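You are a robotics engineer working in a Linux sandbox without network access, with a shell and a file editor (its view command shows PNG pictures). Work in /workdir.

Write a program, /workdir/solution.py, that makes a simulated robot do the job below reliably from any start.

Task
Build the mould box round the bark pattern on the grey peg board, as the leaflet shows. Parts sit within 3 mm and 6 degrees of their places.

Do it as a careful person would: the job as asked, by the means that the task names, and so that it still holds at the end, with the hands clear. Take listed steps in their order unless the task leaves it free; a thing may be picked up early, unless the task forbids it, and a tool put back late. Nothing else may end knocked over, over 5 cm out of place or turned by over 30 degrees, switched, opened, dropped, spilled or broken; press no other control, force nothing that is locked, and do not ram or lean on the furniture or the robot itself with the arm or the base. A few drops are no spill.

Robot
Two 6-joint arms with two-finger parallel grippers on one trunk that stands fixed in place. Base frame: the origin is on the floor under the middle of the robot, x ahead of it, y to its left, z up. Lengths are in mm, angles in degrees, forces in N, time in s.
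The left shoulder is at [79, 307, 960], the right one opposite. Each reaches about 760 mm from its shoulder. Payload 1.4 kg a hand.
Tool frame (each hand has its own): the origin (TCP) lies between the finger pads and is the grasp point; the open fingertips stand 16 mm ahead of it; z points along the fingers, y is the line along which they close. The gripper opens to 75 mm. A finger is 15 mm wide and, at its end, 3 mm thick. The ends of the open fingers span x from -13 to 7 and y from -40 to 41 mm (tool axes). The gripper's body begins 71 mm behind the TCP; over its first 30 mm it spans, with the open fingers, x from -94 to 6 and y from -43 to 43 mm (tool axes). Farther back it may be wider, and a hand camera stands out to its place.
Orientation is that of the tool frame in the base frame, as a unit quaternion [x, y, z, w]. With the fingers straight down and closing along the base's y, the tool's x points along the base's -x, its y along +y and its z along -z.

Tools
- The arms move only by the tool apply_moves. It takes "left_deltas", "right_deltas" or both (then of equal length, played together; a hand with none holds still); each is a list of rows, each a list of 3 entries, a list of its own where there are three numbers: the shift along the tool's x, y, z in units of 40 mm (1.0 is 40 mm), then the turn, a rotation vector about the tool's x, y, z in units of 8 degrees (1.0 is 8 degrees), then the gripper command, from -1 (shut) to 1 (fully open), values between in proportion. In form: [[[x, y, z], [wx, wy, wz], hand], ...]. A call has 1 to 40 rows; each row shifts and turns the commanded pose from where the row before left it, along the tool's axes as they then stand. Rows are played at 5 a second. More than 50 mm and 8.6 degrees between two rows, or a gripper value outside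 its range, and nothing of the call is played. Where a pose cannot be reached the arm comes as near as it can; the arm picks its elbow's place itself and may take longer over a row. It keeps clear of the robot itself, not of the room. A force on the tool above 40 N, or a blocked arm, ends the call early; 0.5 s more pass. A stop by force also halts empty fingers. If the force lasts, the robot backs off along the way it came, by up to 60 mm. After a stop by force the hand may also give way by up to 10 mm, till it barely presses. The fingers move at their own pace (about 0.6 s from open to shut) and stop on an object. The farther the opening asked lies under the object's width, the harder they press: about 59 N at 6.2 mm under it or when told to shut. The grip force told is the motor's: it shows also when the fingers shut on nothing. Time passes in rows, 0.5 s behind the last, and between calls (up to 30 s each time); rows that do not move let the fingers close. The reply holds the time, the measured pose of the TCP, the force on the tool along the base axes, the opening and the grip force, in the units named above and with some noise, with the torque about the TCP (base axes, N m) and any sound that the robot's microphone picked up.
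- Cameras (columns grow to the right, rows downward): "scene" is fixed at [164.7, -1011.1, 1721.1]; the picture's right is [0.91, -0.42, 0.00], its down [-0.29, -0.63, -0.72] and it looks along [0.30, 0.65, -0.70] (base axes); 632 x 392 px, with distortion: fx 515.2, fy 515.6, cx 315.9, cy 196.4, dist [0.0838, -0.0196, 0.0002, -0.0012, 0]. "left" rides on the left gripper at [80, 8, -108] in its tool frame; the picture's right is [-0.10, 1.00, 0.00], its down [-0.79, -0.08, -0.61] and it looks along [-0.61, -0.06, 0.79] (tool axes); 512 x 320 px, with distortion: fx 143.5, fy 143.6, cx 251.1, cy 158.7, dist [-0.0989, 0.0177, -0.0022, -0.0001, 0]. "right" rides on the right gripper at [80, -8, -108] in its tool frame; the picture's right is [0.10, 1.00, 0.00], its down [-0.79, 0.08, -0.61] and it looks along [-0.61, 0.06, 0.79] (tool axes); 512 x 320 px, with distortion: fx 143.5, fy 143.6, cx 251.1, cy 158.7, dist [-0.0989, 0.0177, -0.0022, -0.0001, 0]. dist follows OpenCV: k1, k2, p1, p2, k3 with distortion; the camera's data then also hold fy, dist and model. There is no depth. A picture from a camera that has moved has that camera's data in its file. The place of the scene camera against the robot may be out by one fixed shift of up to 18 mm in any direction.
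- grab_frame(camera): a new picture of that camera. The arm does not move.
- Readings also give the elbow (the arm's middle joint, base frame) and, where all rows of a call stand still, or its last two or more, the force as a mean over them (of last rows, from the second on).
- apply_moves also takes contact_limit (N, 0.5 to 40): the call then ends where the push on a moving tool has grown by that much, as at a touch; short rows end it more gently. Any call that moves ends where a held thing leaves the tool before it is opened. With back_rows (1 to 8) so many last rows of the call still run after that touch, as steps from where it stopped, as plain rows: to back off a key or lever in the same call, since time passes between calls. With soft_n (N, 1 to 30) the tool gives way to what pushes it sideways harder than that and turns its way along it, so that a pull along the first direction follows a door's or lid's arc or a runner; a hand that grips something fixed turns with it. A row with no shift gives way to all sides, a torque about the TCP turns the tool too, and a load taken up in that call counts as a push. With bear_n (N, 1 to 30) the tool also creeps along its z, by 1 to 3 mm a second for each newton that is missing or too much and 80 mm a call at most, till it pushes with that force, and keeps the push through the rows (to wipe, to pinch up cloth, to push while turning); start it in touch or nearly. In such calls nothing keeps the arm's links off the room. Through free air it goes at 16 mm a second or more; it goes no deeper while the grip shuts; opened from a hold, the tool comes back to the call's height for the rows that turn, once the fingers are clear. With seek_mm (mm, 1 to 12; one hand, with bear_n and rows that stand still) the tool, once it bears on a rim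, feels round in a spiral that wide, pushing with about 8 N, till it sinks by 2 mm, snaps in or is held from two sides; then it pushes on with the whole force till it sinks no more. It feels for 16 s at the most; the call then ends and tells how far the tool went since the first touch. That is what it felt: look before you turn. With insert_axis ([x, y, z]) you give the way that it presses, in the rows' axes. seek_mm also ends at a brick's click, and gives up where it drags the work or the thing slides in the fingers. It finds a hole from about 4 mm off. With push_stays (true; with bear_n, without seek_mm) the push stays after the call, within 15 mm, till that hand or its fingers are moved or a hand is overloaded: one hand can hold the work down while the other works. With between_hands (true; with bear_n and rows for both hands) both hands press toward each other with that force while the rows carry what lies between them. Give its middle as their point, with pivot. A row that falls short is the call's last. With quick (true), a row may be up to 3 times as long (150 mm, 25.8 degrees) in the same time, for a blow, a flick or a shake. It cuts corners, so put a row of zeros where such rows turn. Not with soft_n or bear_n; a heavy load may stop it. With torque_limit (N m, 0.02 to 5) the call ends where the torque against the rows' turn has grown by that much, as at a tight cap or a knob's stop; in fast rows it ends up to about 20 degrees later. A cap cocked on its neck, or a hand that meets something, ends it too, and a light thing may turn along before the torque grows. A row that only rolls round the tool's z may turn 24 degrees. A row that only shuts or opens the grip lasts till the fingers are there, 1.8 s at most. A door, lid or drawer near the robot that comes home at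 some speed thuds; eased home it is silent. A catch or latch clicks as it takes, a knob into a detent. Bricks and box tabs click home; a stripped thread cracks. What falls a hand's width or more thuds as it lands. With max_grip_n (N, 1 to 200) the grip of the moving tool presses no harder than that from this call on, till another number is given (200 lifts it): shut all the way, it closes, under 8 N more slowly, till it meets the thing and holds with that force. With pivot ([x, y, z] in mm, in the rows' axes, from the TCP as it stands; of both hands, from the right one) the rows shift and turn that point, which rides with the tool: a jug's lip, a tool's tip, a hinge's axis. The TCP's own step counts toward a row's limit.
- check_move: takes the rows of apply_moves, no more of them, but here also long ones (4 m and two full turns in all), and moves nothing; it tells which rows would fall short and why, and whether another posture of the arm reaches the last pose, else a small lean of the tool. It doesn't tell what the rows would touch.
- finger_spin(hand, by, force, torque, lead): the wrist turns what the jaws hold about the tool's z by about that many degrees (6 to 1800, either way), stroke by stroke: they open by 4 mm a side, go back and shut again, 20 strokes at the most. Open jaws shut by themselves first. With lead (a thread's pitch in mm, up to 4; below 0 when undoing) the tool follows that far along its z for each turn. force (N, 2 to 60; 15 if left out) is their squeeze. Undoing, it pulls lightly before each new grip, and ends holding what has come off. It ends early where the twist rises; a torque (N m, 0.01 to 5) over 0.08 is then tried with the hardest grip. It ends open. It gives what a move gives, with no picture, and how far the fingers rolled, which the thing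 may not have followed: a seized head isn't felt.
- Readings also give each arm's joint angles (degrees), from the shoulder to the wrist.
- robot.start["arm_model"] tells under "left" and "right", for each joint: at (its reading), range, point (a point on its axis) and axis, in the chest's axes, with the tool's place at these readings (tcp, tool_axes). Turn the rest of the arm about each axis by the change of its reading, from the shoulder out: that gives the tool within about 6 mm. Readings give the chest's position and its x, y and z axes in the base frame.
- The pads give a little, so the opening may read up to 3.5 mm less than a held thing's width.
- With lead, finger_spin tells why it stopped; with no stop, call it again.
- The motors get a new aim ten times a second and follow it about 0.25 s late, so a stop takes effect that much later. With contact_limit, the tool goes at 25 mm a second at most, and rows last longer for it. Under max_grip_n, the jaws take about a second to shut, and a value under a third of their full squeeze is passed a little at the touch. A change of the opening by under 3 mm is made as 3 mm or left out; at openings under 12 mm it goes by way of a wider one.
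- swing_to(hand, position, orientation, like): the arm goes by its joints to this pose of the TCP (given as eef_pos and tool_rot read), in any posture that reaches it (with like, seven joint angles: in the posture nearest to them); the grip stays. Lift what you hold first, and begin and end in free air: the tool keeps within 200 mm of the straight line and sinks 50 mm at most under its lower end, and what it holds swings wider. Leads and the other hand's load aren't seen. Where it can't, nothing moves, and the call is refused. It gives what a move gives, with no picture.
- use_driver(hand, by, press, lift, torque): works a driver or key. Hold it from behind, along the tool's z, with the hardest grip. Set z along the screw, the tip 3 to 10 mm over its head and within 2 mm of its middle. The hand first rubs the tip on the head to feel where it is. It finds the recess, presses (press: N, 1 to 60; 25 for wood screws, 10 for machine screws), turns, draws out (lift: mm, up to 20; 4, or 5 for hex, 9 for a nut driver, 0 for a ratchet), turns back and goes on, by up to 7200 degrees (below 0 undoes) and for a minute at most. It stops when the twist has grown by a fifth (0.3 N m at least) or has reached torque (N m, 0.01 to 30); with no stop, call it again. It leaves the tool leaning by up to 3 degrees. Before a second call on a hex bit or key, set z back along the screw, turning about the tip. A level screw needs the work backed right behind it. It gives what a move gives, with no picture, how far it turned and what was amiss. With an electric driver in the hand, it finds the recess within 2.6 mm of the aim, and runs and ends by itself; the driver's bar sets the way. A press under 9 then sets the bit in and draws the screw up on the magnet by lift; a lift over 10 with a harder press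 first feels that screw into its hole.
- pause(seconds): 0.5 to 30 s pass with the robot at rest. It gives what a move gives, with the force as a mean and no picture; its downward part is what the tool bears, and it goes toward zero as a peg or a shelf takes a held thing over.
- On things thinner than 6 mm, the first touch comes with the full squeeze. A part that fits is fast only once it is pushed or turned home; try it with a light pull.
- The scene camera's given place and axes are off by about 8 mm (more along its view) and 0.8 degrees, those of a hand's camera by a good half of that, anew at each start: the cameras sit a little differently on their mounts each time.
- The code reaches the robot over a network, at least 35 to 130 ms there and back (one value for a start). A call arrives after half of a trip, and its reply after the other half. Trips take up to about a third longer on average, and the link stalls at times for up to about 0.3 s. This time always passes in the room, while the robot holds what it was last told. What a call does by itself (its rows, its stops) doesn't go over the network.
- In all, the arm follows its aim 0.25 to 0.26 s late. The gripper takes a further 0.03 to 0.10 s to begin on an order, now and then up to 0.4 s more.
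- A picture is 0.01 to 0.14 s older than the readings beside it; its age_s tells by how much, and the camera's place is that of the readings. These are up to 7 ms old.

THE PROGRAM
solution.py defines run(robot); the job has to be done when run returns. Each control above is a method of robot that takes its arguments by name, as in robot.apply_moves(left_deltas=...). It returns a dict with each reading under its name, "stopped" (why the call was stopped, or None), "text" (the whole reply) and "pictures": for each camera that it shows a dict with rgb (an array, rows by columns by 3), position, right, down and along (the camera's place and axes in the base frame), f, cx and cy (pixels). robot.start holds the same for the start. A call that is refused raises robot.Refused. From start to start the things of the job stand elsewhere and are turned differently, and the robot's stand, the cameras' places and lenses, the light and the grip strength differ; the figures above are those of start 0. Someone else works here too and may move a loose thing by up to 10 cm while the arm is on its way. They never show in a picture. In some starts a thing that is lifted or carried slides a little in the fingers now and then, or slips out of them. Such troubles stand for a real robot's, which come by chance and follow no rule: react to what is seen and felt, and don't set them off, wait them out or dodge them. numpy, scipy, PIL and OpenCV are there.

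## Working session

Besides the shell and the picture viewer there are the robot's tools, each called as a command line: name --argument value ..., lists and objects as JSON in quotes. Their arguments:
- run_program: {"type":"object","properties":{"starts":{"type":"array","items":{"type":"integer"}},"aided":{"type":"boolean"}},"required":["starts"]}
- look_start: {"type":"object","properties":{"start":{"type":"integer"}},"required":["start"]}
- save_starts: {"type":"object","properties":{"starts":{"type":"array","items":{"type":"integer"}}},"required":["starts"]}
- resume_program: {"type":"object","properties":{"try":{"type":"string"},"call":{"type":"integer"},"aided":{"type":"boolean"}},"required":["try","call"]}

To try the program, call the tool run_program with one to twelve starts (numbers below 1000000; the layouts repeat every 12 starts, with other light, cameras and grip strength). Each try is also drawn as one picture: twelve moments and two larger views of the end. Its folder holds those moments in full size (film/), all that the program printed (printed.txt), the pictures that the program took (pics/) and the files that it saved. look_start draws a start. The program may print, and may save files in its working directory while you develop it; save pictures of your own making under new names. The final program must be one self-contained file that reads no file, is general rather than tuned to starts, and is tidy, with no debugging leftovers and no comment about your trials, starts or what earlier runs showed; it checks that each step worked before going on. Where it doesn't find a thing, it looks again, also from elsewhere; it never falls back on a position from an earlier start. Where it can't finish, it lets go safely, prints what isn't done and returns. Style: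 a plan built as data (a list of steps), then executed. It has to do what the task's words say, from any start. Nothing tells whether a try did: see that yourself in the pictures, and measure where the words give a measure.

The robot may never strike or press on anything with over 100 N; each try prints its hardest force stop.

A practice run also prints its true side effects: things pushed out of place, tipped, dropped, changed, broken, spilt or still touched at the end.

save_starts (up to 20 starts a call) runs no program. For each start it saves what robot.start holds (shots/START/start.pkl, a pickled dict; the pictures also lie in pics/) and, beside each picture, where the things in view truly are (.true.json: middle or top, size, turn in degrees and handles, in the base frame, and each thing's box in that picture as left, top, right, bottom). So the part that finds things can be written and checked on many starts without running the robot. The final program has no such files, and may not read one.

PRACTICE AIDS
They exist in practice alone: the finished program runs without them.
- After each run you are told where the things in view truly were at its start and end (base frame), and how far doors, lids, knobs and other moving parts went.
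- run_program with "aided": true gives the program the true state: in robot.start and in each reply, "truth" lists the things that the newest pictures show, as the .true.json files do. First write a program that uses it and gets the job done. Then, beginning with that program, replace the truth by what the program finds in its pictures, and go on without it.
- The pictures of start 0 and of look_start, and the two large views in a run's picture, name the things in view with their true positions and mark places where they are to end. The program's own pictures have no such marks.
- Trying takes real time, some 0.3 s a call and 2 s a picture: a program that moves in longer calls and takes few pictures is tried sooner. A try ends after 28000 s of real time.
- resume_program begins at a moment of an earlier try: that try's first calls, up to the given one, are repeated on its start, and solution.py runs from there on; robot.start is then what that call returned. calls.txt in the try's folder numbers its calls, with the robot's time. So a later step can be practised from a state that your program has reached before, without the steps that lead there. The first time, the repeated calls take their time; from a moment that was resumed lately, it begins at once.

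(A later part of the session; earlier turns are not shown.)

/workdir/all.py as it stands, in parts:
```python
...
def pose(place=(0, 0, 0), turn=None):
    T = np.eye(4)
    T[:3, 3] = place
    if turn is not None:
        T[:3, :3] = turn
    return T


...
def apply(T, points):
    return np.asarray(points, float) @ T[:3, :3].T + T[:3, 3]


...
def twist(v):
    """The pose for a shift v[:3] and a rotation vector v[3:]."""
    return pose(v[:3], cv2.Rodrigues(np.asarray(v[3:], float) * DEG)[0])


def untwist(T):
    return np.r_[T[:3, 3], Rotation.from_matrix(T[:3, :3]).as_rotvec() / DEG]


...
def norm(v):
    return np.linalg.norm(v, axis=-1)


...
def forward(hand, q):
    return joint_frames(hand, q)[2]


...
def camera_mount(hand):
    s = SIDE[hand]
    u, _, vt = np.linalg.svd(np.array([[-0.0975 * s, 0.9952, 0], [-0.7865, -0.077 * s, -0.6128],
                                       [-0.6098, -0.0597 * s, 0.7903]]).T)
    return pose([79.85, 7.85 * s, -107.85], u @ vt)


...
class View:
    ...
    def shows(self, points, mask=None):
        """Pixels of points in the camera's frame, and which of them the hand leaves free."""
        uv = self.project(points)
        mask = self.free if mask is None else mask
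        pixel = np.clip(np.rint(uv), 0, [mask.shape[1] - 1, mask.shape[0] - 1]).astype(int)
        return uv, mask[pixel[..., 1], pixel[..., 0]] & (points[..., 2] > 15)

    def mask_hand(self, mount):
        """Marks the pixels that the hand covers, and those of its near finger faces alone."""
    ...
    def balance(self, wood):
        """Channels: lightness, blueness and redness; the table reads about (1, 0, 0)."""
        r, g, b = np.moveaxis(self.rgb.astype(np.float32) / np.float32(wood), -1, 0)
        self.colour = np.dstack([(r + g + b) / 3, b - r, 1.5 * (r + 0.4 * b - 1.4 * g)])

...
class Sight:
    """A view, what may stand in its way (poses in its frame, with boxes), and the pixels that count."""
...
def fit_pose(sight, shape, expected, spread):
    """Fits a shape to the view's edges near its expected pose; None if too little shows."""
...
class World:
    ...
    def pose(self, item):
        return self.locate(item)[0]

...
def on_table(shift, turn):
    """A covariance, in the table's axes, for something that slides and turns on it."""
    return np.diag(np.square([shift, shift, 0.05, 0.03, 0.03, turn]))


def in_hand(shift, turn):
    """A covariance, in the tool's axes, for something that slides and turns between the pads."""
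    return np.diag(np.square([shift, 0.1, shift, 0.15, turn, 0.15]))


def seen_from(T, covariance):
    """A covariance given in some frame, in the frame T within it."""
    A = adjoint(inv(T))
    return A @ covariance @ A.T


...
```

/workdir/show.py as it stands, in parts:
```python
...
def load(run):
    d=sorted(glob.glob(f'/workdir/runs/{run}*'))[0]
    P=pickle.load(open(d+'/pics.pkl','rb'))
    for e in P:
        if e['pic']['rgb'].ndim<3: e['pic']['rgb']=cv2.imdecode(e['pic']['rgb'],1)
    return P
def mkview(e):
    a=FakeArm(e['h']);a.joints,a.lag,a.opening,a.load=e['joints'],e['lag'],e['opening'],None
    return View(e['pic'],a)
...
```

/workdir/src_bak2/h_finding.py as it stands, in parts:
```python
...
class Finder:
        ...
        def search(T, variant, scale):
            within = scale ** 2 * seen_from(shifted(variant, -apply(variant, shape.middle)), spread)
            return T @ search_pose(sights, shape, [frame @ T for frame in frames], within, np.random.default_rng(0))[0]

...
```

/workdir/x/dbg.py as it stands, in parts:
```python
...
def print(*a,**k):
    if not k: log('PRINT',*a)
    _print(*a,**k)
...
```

```bash
cd /workdir && export OMP_NUM_THREADS=1 OPENBLAS_NUM_THREADS=1 && cat > t.py <<'E'
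from show import *
import re
for r in sorted(glob.glob('runs/017*'))+sorted(glob.glob('runs/016*')):
    P=load(r.split('/')[1])
    for l in open(r+'/debug.txt'):
        m=re.search(r'pic (\d+) ',l)
        if m and int(m[1])>13:
            e=P[int(m[1])]
            if '*board' in l or l.count('*')>=3 or re.search(r'board0:[0-9.]+/s',l): print(r[5:],e['joints'].round(0),e['lag'].round(1),l[:150].strip())
    print(r,'far:',[(i,e['joints'][1:3].round(0).tolist()) for i,e in enumerate(P) if e['joints'][2]<40 and i>13])
E
python3 t.py
```

```text
017_start0 [-47.  60.  37.  49.  24.  30.] [ 0.1 -0.6  1.  -1.   0.8  0.6] [368 596s]   pic 85 left board0:0.87 *bridge8:0.29 ?longW2:0.57 *post10:0.36 *post11:0.36 inhand [-2.2 -0.1  0.2  0.1  0.3  0.1]
runs/017_start0 far: [(34, [67.0, 36.0]), (35, [73.0, 35.0]), (52, [69.0, 35.0]), (64, [58.0, 38.0]), (70, [68.0, 31.0]), (85, [60.0, 37.0]), (94, [66.0, 36.0]), (114, [65.0, 37.0]), (115, [71.0, 31.0]), (116, [70.0, 34.0])]
017_start13 [ 19.  20. 101.  46.  10.  31.] [ 0.1 -0.7 -0.5  0.4  0.1  0.1] [642 1073s]   pic 162 right board0:0.69/s3 ?vent14:0.69
runs/017_start13 far: [(32, [66.0, 29.0]), (92, [68.0, 29.0]), (110, [65.0, 35.0]), (122, [56.0, 39.0]), (128, [66.0, 38.0]), (141, [61.0, 39.0]), (143, [61.0, 39.0]), (145, [61.0, 39.0])]
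017_start15 [17. 64. 51. 39. 16. 36.] [-0.1 -1.9 -0.3 -0.3 -0.2  0.1] [99 191s]   pic 25 right board0:0.63/s9 post9:0.70 inhand [-1.2  0.3 -1.8  0.2 -0.6 -0. ]
runs/017_start15 far: [(17, [67.0, 29.0]), (19, [71.0, 37.0]), (21, [70.0, 33.0]), (26, [60.0, 38.0]), (50, [62.0, 37.0]), (74, [65.0, 32.0]), (75, [69.0, 36.0]), (76, [69.0, 37.0]), (95, [66.0, 36.0]), (104, [64.0, 31.0]), (116, [69.0, 32.0]), (117, [70.0, 40.0])]
017_start17 [-36.  22. 104.  41. -22. -56.] [-0.   0.5 -0.4 -0.5 -0.4 -0.2] [457 764s]   pic 115 left board0:0.77 bridge8:0.87/s20 *longW1:0.05 *notchedW3:0.34 *post12:0.22 inhand [55.   0.  44.5 -0.1 -0.6  0.2]
runs/017_start17 far: [(17, [64.0, 34.0]), (19, [73.0, 32.0]), (21, [67.0, 37.0]), (23, [65.0, 35.0]), (32, [63.0, 37.0]), (41, [63.0, 35.0]), (42, [70.0, 32.0]), (43, [70.0, 36.0]), (44, [61.0, 34.0]), (46, [74.0, 22.0]), (55, [61.0, 36.0]), (61, [68.0, 37.0]), (62, [73.0, 38.0]), (64, [64.0, 33.0]), (65, [60.0, 40.0]), (66, [72.0, 33.0]), (67, [60.0, 40.0]), (68, [71.0, 32.0]), (69, [60.0, 40.0]), (79, [65.0, 36.0]), (80, [70.0, 33.0]), (81, [70.0, 36.0]), (91, [60.0, 32.0]), (103, [63.0, 37.0])]
017_start2 [39. 36. 79. 47. 10. 25.] [ 0.1 -0.6 -1.9  0.6  0.6  0.2] [176 301s]   pic 50 right board0:0.75/s3 post10:0.61 inhand [-1.1 -0.1  0.5 -0.4  1.   0.1]
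017_start2 [39. 41. 87. 35. 10. 25.] [ 0.2  0.5  0.4 -1.1  0.5  0. ] [179 307s]   pic 52 right board0:0.73/s3 post10:0.53 inhand [-1.6 -0.2  0.9 -0.2  1.   0.4]
017_start2 [21. 59. 42. 59.  7. 18.] [ 0.1  0.8  0.8 -1.2  0.4  0.4] [234 400s]   pic 64 right *board0:0.79 *rack5:0.56 *pin block7:0.68 *post12:0.33 *sprue13:0.69 *vent14:0.69 *pattern6:0.18 post9:0.57/s3
017_start2 [  6.  79.  29.  26. -49. -31.] [ 0.1  0.1  2.  -1.3  0.4 -0. ] [278 477s]   pic 75 right *board0:0.23 *post12:0.26 *sprue13:0.14 *pattern6:0.23 *post11:0.31
017_start2 [  6.  80.  27.  25. -48. -30.] [-0.1 -2.   1.5 -2.1 -0.1  0.2] [303 535s]   pic 81 right *board0:0.29 *sprue13:0.18 *pattern6:0.30 post12:0.56/s3 inhand [ 2.1  0.1  4.4 -0.1 -1.3  0.2]
017_start2 [44. 32. 90. 19. 29. 23.] [ 1.6 -0.9 -2.5 -0.9 -3.4  1. ] [594 937s]   pic 149 right *board0:0.28 *rack5:0.28 *pin block7:0.26 *vent14:0.14 bridge8:0.74/s9 *longW1:0.20 *longW2:0.13 *notchedW3:0.25 *notchedW4
runs/017_start2 far: [(56, [66.0, 36.0]), (57, [70.0, 37.0]), (74, [69.0, 33.0]), (75, [79.0, 29.0]), (76, [65.0, 28.0]), (77, [62.0, 33.0]), (78, [60.0, 38.0]), (79, [68.0, 37.0]), (80, [78.0, 31.0]), (81, [80.0, 27.0]), (121, [64.0, 33.0]), (139, [69.0, 31.0]), (140, [70.0, 37.0]), (141, [68.0, 36.0]), (143, [62.0, 32.0]), (144, [63.0, 33.0]), (145, [59.0, 38.0]), (146, [67.0, 37.0]), (161, [56.0, 32.0])]
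runs/017_start6 far: [(56, [61.0, 39.0]), (60, [64.0, 39.0]), (65, [61.0, 34.0]), (67, [57.0, 34.0]), (79, [62.0, 39.0]), (106, [64.0, 39.0]), (113, [60.0, 39.0]), (125, [58.0, 37.0]), (150, [60.0, 33.0]), (159, [60.0, 37.0]), (181, [62.0, 37.0]), (183, [62.0, 37.0]), (187, [66.0, 28.0]), (189, [64.0, 40.0]), (191, [63.0, 35.0]), (211, [60.0, 33.0]), (213, [60.0, 34.0])]
runs/017_start7 far: [(17, [63.0, 33.0]), (32, [64.0, 29.0]), (33, [59.0, 38.0]), (34, [65.0, 27.0]), (38, [60.0, 35.0]), (44, [66.0, 29.0]), (45, [70.0, 35.0]), (46, [68.0, 38.0]), (53, [68.0, 28.0]), (54, [67.0, 38.0]), (82, [59.0, 38.0]), (100, [64.0, 30.0]), (102, [63.0, 39.0]), (106, [62.0, 39.0]), (109, [62.0, 37.0]), (111, [70.0, 25.0]), (113, [67.0, 39.0])]
runs/017_start9 far: [(53, [61.0, 32.0])]
016_start10 [ 20.  22.  96.  57. -24. -78.] [-0.3  0.7  0.6 -0.7 -0.5 -0.1] [493 757s]   pic 115 right board0:0.71/s3 bridge8:0.78 sprue13:0.65 inhand [-1.2  0.1 -1.5  0.5  2.7 -0.3]
016_start10 [ 21.  22.  98.  53. -21. -76.] [-0.3  1.   1.1 -1.1 -0.6 -0.1] [557 831s]   pic 129 right board0:0.67/s3 sprue13:0.66 inhand [-0.4  0.2 -1.7  0.1  0.5 -0.4]
runs/016_start10 far: [(62, [58.0, 38.0]), (64, [62.0, 31.0]), (83, [63.0, 35.0])]
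```

```bash
cd /workdir && export OMP_NUM_THREADS=1 OPENBLAS_NUM_THREADS=1 && cat > t.py <<'E'
from show import *
for r in sorted(glob.glob('runs/017*'))+sorted(glob.glob('runs/015*'))[:4]:
    P=load(r.split('/')[1]);out=[]
    for i,e in enumerate(P):
        C=forward(e['h'],e['joints'])@camera_mount(e['h']);p=e['pic']
        D=pose(p['position'],np.c_[p['right'],p['down'],p['along']])
        d=untwist(inv(C)@D);out.append(d)
    out=np.array(out);
    for h in SIDE:
        m=np.array([e['h']==h for e in P]);print(r[5:],h,np.median(out[m],0),'|',np.median(abs(out[m]-np.median(out[m],0)),0),end='   ')
    print()
print(P[3]['pic']['position'],P[3]['pic']['right'])
E
python3 t.py
```

```text
017_start0 right [-0.06 -0.06  0.07  0.04 -0.05 -0.01] | [0.14 0.19 0.14 0.03 0.02 0.03]   017_start0 left [-1.11  1.34 -0.8  -0.   -0.07  0.  ] | [0.36 0.41 0.45 0.03 0.02 0.04]   
017_start13 right [ 0.05 -0.12 -0.04 -0.05 -0.08  0.03] | [0.17 0.14 0.15 0.04 0.03 0.04]   017_start13 left [-0.27 -1.6  -1.2  -0.06 -0.06  0.06] | [0.65 0.3  0.48 0.04 0.04 0.05]   
017_start15 right [ 0.02  0.04  0.2   0.02  0.02 -0.04] | [0.18 0.21 0.13 0.03 0.03 0.03]   017_start15 left [-0.4   1.68  0.54  0.03  0.03 -0.01] | [1.1  0.27 0.58 0.04 0.03 0.04]   
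017_start17 right [-0.07 -0.02  0.19  0.06  0.04 -0.02] | [0.13 0.24 0.12 0.02 0.03 0.02]   017_start17 left [-0.75  1.01 -0.14  0.05  0.03 -0.02] | [0.25 0.22 0.37 0.03 0.02 0.03]   
017_start2 right [ 0.17  0.01  0.17  0.06 -0.02  0.  ] | [0.16 0.21 0.15 0.04 0.02 0.02]   017_start2 left [ 0.99  1.18 -0.46  0.04 -0.04  0.01] | [0.26 0.51 0.64 0.03 0.03 0.03]   
017_start6 right [ 0.15 -0.02  0.07  0.03 -0.03 -0.01] | [0.16 0.16 0.14 0.04 0.03 0.02]   017_start6 left [ 0.49  0.74 -1.03  0.01 -0.04  0.01] | [0.43 0.26 0.34 0.04 0.02 0.03]   
017_start7 right [ 0.03 -0.08  0.14  0.05  0.05 -0.05] | [0.16 0.13 0.14 0.04 0.04 0.05]   017_start7 left [-0.73  0.87 -1.12  0.04  0.04 -0.04] | [0.22 0.36 0.33 0.03 0.02 0.03]   
017_start9 right [-0.01 -0.01  0.   -0.02 -0.03  0.06] | [0.15 0.17 0.13 0.03 0.03 0.05]   017_start9 left [-0.7   0.85 -0.48  0.01 -0.02  0.09] | [0.31 0.41 0.52 0.06 0.03 0.04]   
015_start24 right [ 0.08 -0.2  -0.13  0.07  0.02  0.04] | [0.13 0.03 0.07 0.03 0.03 0.03]   015_start24 left [ 0.83  0.52 -1.73  0.08  0.03  0.04] | [0.31 0.38 0.18 0.04 0.02 0.03]   
015_start25 right [-0.02 -0.09  1.46  0.06  0.01  0.  ] | [0.1  0.1  0.12 0.02 0.02 0.01]   015_start25 left [-0.07  0.45 -1.36  0.11 -0.03  0.02] | [0.23 0.29 0.09 0.01 0.02 0.03]   
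015_start26 right [-0.11 -0.07  0.05  0.09  0.02  0.  ] | [0.12 0.06 0.18 0.04 0.01 0.03]   015_start26 left [-1.15  1.56 -0.45  0.08 -0.    0.03] | [0.17 0.23 0.35 0.03 0.02 0.02]   
015_start27 right [ 0.1  -0.07  0.19  0.03 -0.09  0.04] | [0.13 0.09 0.08 0.04 0.03 0.03]   015_start27 left [ 0.66  0.92 -0.36  0.   -0.08  0.03] | [0.16 0.23 0.29 0.03 0.02 0.04]   
[ 465.8 -323.5  997.4] [-0.26  0.96 -0.05]
```

```bash
cd /workdir && export OMP_NUM_THREADS=1 OPENBLAS_NUM_THREADS=1 && cat > slk.py <<'E'
from show import *
import re
def view_of(e,wood):
    v=mkview(e);v.mask_hand(e['mount'])
    uv,seen=v.shows(apply(inv(e['camera']),TABLE_GRID+e['table']*UP))
    c=v.rgb[uv[seen,1].astype(int),uv[seen,0].astype(int)].astype(float);r,g,b=c.T;c=c[(r>1.05*g)&(g>1.12*b)&(g>.74*r)]
    if len(c)>100: l=c.sum(1);wood[e['h']]=np.median(c[l>=np.percentile(l,40)],0)
    v.balance(wood[e['h']]);v.hands=e['hands'];return v
def cases(run,step=1):
    P=load(run);wood={};lines={int(m[1]):l for l in open(glob.glob(f'runs/{run}')[0]+'/debug.txt') if (m:=re.search(r'pic (\d+) ',l))}
    for i,e in enumerate(P):
        if 'world' not in e: continue
        v=view_of(e,wood)
        if i<14 or i%step or re.search(r'/s(9|20)|\*board',lines[i]): continue
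        for m in re.finditer(r' ([*?]?)([a-zA-Z ]+?)(\d+):([0-9.]+)',lines[i].split(e['h'])[1]):
            k=int(m[3])
            if m[1]=='*' or k==0: continue
            kind,T,lost=e['world'][k];held='inhand' in lines[i] and (e['load']==kind or e['load'] is None)
            tool=inv(e['mount']) if e['load'] else (e['hands'][0][0])
            held=held and norm((inv(tool)@T@pose(SHAPES[kind].middle))[:3,3])<70
            if 'wall' in kind and e['load']==kind: continue
            yield i,e,v,k,kind,T,held,tool
if __name__=='__main__':
    rng=np.random.default_rng(int(sys.argv[1]));out=[]
    for run in sys.argv[2:]:
        for i,e,v,k,kind,T,held,tool in cases(run):
            sh=SHAPES[kind];bl=v.hands+[(X,SHAPES[kk].boxes) for j,(kk,X,l) in enumerate(e['world']) if j!=k and not l]
            sight=Sight(v,bl,v.free_between if held and e['load'] else None)
            W=e['camera']@T
            def slack(a):
                if held: return seen_from(inv(tool)@T,in_hand(a,min(a,12)))
                size=norm(sh.high[:2]-sh.low[:2]);return seen_from(pose(turn=W[:3,:3]),on_table(a,min(a,12)*min(1.2,70/size)))
            base=np.diag(np.square([.7,.7,.6,.4,.4,.5]))
            for moved in (0,rng.choice([3,5,8,14])):
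                d=rng.multivariate_normal(np.zeros(6),base*.5+slack(moved)*(moved>0));E=T@twist(d);rec=[]
                dist=lambda A,B:(norm(apply(inv(A)@B,sh.corners if 'pin' not in kind else [[0,0,0],[0,0,68.]])-(sh.corners if 'pin' not in kind else [[0,0,0],[0,0,68.]]))).mean()
                t0=time.time()
                for a in (0,3,9,20):
                    S=base+slack(a)*(a>0);f=fit_pose(sight,sh,E,S)
                    if f is None: rec.append(None);continue
                    x=untwist(inv(E)@f.pose);rec.append(dict(slack=a,sup=f.support,n=len(f.points),tr=f.points.trust.sum(),err=dist(f.pose,T),move=dist(f.pose,E),mah=x@np.linalg.solve(S,x),t=time.time()-t0));t0=time.time()
                out.append(dict(run=run,i=i,kind=kind,held=held,own=bool(e['load']),off=dist(E,T),moved=moved,fits=rec))
    pickle.dump(out,open(f'/tmp/slk{sys.argv[1]}.pkl','wb'))
E
(time python3 slk.py 0 017_start0 017_start13 017_start15 017_start17) 2>&1 | tail -5 & python3 slk.py 1 017_start2 017_start6 017_start7 017_start9 2>&1 | tail; wait
```

```text
real	5m41.985s
user	5m39.252s
sys	0m1.792s
```

```bash
cd /workdir && cat > t2.py <<'E'
import pickle,numpy as np
from collections import Counter
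D=pickle.load(open('/tmp/slk0.pkl','rb'))+pickle.load(open('/tmp/slk1.pkl','rb'))
D=[d for d in D if d['fits'][0] and d['fits'][0]['n']>=25]
print(len(D),Counter((d['held'],d['moved']>0) for d in D))
print('time',[np.mean([d['fits'][k]['t'] for d in D if d['fits'][k]]) for k in range(4)])
def merit(f): return f['sup']*f['n']/(f['n']+6)
def old(d):
    F=d['fits'];f=F[0]
    if not d['held'] and f['sup']>.52 and f['mah']<30: return f
    o=[(merit(f)+.07,f)]+[(merit(g)-g['slack']/400,g) for g in F[1:] if g and g['n']>=25 and g['sup']>.52]
    for _,g in sorted(o,key=lambda x:-x[0]):
        if g['sup']>.36 and g['mah']<30: return g
def new(b=.35,p=.5,bonus=.6,km=.06,ks=.02,good=.52,sure=.52,sureheld=9):
    def pol(d):
        F=d['fits'];f=F[0]
        if f['sup']>(sureheld if d['held'] else sure) and f['mah']<30: return f
        ev=lambda g:(g['sup']-b)*g['n']**p/ (80**(p-.5))
        o=[(max(ev(f),0)+bonus,f)]+[(ev(g)-km*g['mah']-ks*g['slack'],g) for g in F[1:] if g and g['n']>=25 and g['sup']>good]
        for _,g in sorted(o,key=lambda x:-x[0]):
            if g['sup']>.36 and g['mah']<30: return g
    return pol
def rate(pol,show=False):
    r={}
    for held in (1,0):
        A=[d for d in D if d['held']==held and d['moved']==0];B=[d for d in D if d['held']==held and d['off']>4]
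        a=[pol(d) for d in A];b=[pol(d) for d in B]
        r[held]=('still %d: none %d, >3 %d, >6 %d, >15 %d'%(len(A),sum(f is None for f in a),*[sum(f is not None and f['err']>t for f in a) for t in (3,6,15)]),
                 'moved %d: ok %d none %d stay %d wrong %d'%(len(B),sum(f is not None and f['err']<=3 for f in b),sum(f is None for f in b),sum(f is not None and f['err']>3 and f['slack']==0 for f in b),sum(f is not None and f['err']>3 and f['slack']>0 for f in b)))
        if show:
            for d,f in zip(A,a):
                if f and f['err']>3.5: print(d['run'],d['i'],d['kind'],d['held'],d['own'],[g and (g['slack'],round(g['sup'],2),g['n'],round(g['err'],1),round(g['mah'])) for g in d['fits']],f['slack'])
    return '\n    '.join(' | '.join(v) for v in r.values())
if __name__=='__main__':
    print('old\n   ',rate(old))
    for kw in [{},dict(b=.3),dict(b=.2),dict(b=.1),dict(p=1),dict(p=.75),dict(bonus=1),dict(km=.15),dict(ks=.05),dict(sure=.65),dict(sureheld=.7)]: print(kw,'\n   ',rate(new(**kw)))
E
python3 t2.py
```

```text
1946 Counter({(np.True_, False): 489, (False, False): 488, (np.True_, np.True_): 488, (False, np.True_): 481})
time [np.float64(0.0307582419553249), np.float64(0.05569342144963674), np.float64(0.11037026775526816), np.float64(0.13348886034403923)]
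old
    still 489: none 0, >3 1, >6 1, >15 1 | moved 404: ok 313 none 38 stay 19 wrong 34
    still 488: none 0, >3 0, >6 0, >15 0 | moved 387: ok 319 none 19 stay 29 wrong 20
{} 
    still 489: none 0, >3 1, >6 1, >15 1 | moved 404: ok 309 none 38 stay 18 wrong 39
    still 488: none 0, >3 1, >6 0, >15 0 | moved 387: ok 322 none 19 stay 30 wrong 16
{'b': 0.3} 
    still 489: none 0, >3 1, >6 1, >15 1 | moved 404: ok 310 none 38 stay 18 wrong 38
    still 488: none 0, >3 1, >6 0, >15 0 | moved 387: ok 322 none 19 stay 30 wrong 16
{'b': 0.2} 
    still 489: none 0, >3 1, >6 1, >15 1 | moved 404: ok 310 none 38 stay 18 wrong 38
    still 488: none 0, >3 1, >6 0, >15 0 | moved 387: ok 321 none 19 stay 30 wrong 17
{'b': 0.1} 
    still 489: none 0, >3 1, >6 1, >15 1 | moved 404: ok 309 none 38 stay 18 wrong 39
    still 488: none 0, >3 1, >6 0, >15 0 | moved 387: ok 321 none 19 stay 30 wrong 17
{'p': 1} 
    still 489: none 0, >3 1, >6 1, >15 1 | moved 404: ok 311 none 38 stay 18 wrong 37
    still 488: none 0, >3 1, >6 0, >15 0 | moved 387: ok 322 none 19 stay 30 wrong 16
{'p': 0.75} 
    still 489: none 0, >3 1, >6 1, >15 1 | moved 404: ok 310 none 38 stay 18 wrong 38
    still 488: none 0, >3 1, >6 0, >15 0 | moved 387: ok 321 none 19 stay 30 wrong 17
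{'bonus': 1} 
    still 489: none 0, >3 0, >6 0, >15 0 | moved 404: ok 304 none 38 stay 28 wrong 34
    still 488: none 0, >3 0, >6 0, >15 0 | moved 387: ok 322 none 19 stay 30 wrong 16
{'km': 0.15} 
    still 489: none 0, >3 0, >6 0, >15 0 | moved 404: ok 304 none 38 stay 25 wrong 37
    still 488: none 0, >3 0, >6 0, >15 0 | moved 387: ok 320 none 19 stay 30 wrong 18
{'ks': 0.05} 
    still 489: none 0, >3 0, >6 0, >15 0 | moved 404: ok 306 none 38 stay 27 wrong 33
    still 488: none 0, >3 0, >6 0, >15 0 | moved 387: ok 320 none 19 stay 30 wrong 18
{'sure': 0.65} 
    still 489: none 0, >3 1, >6 1, >15 1 | moved 404: ok 309 none 38 stay 18 wrong 39
    still 488: none 0, >3 3, >6 1, >15 0 | moved 387: ok 334 none 19 stay 18 wrong 16
{'sureheld': 0.7} 
    still 489: none 0, >3 1, >6 1, >15 1 | moved 404: ok 309 none 38 stay 18 wrong 39
    still 488: none 0, >3 1, >6 0, >15 0 | moved 387: ok 322 none 19 stay 30 wrong 16
```

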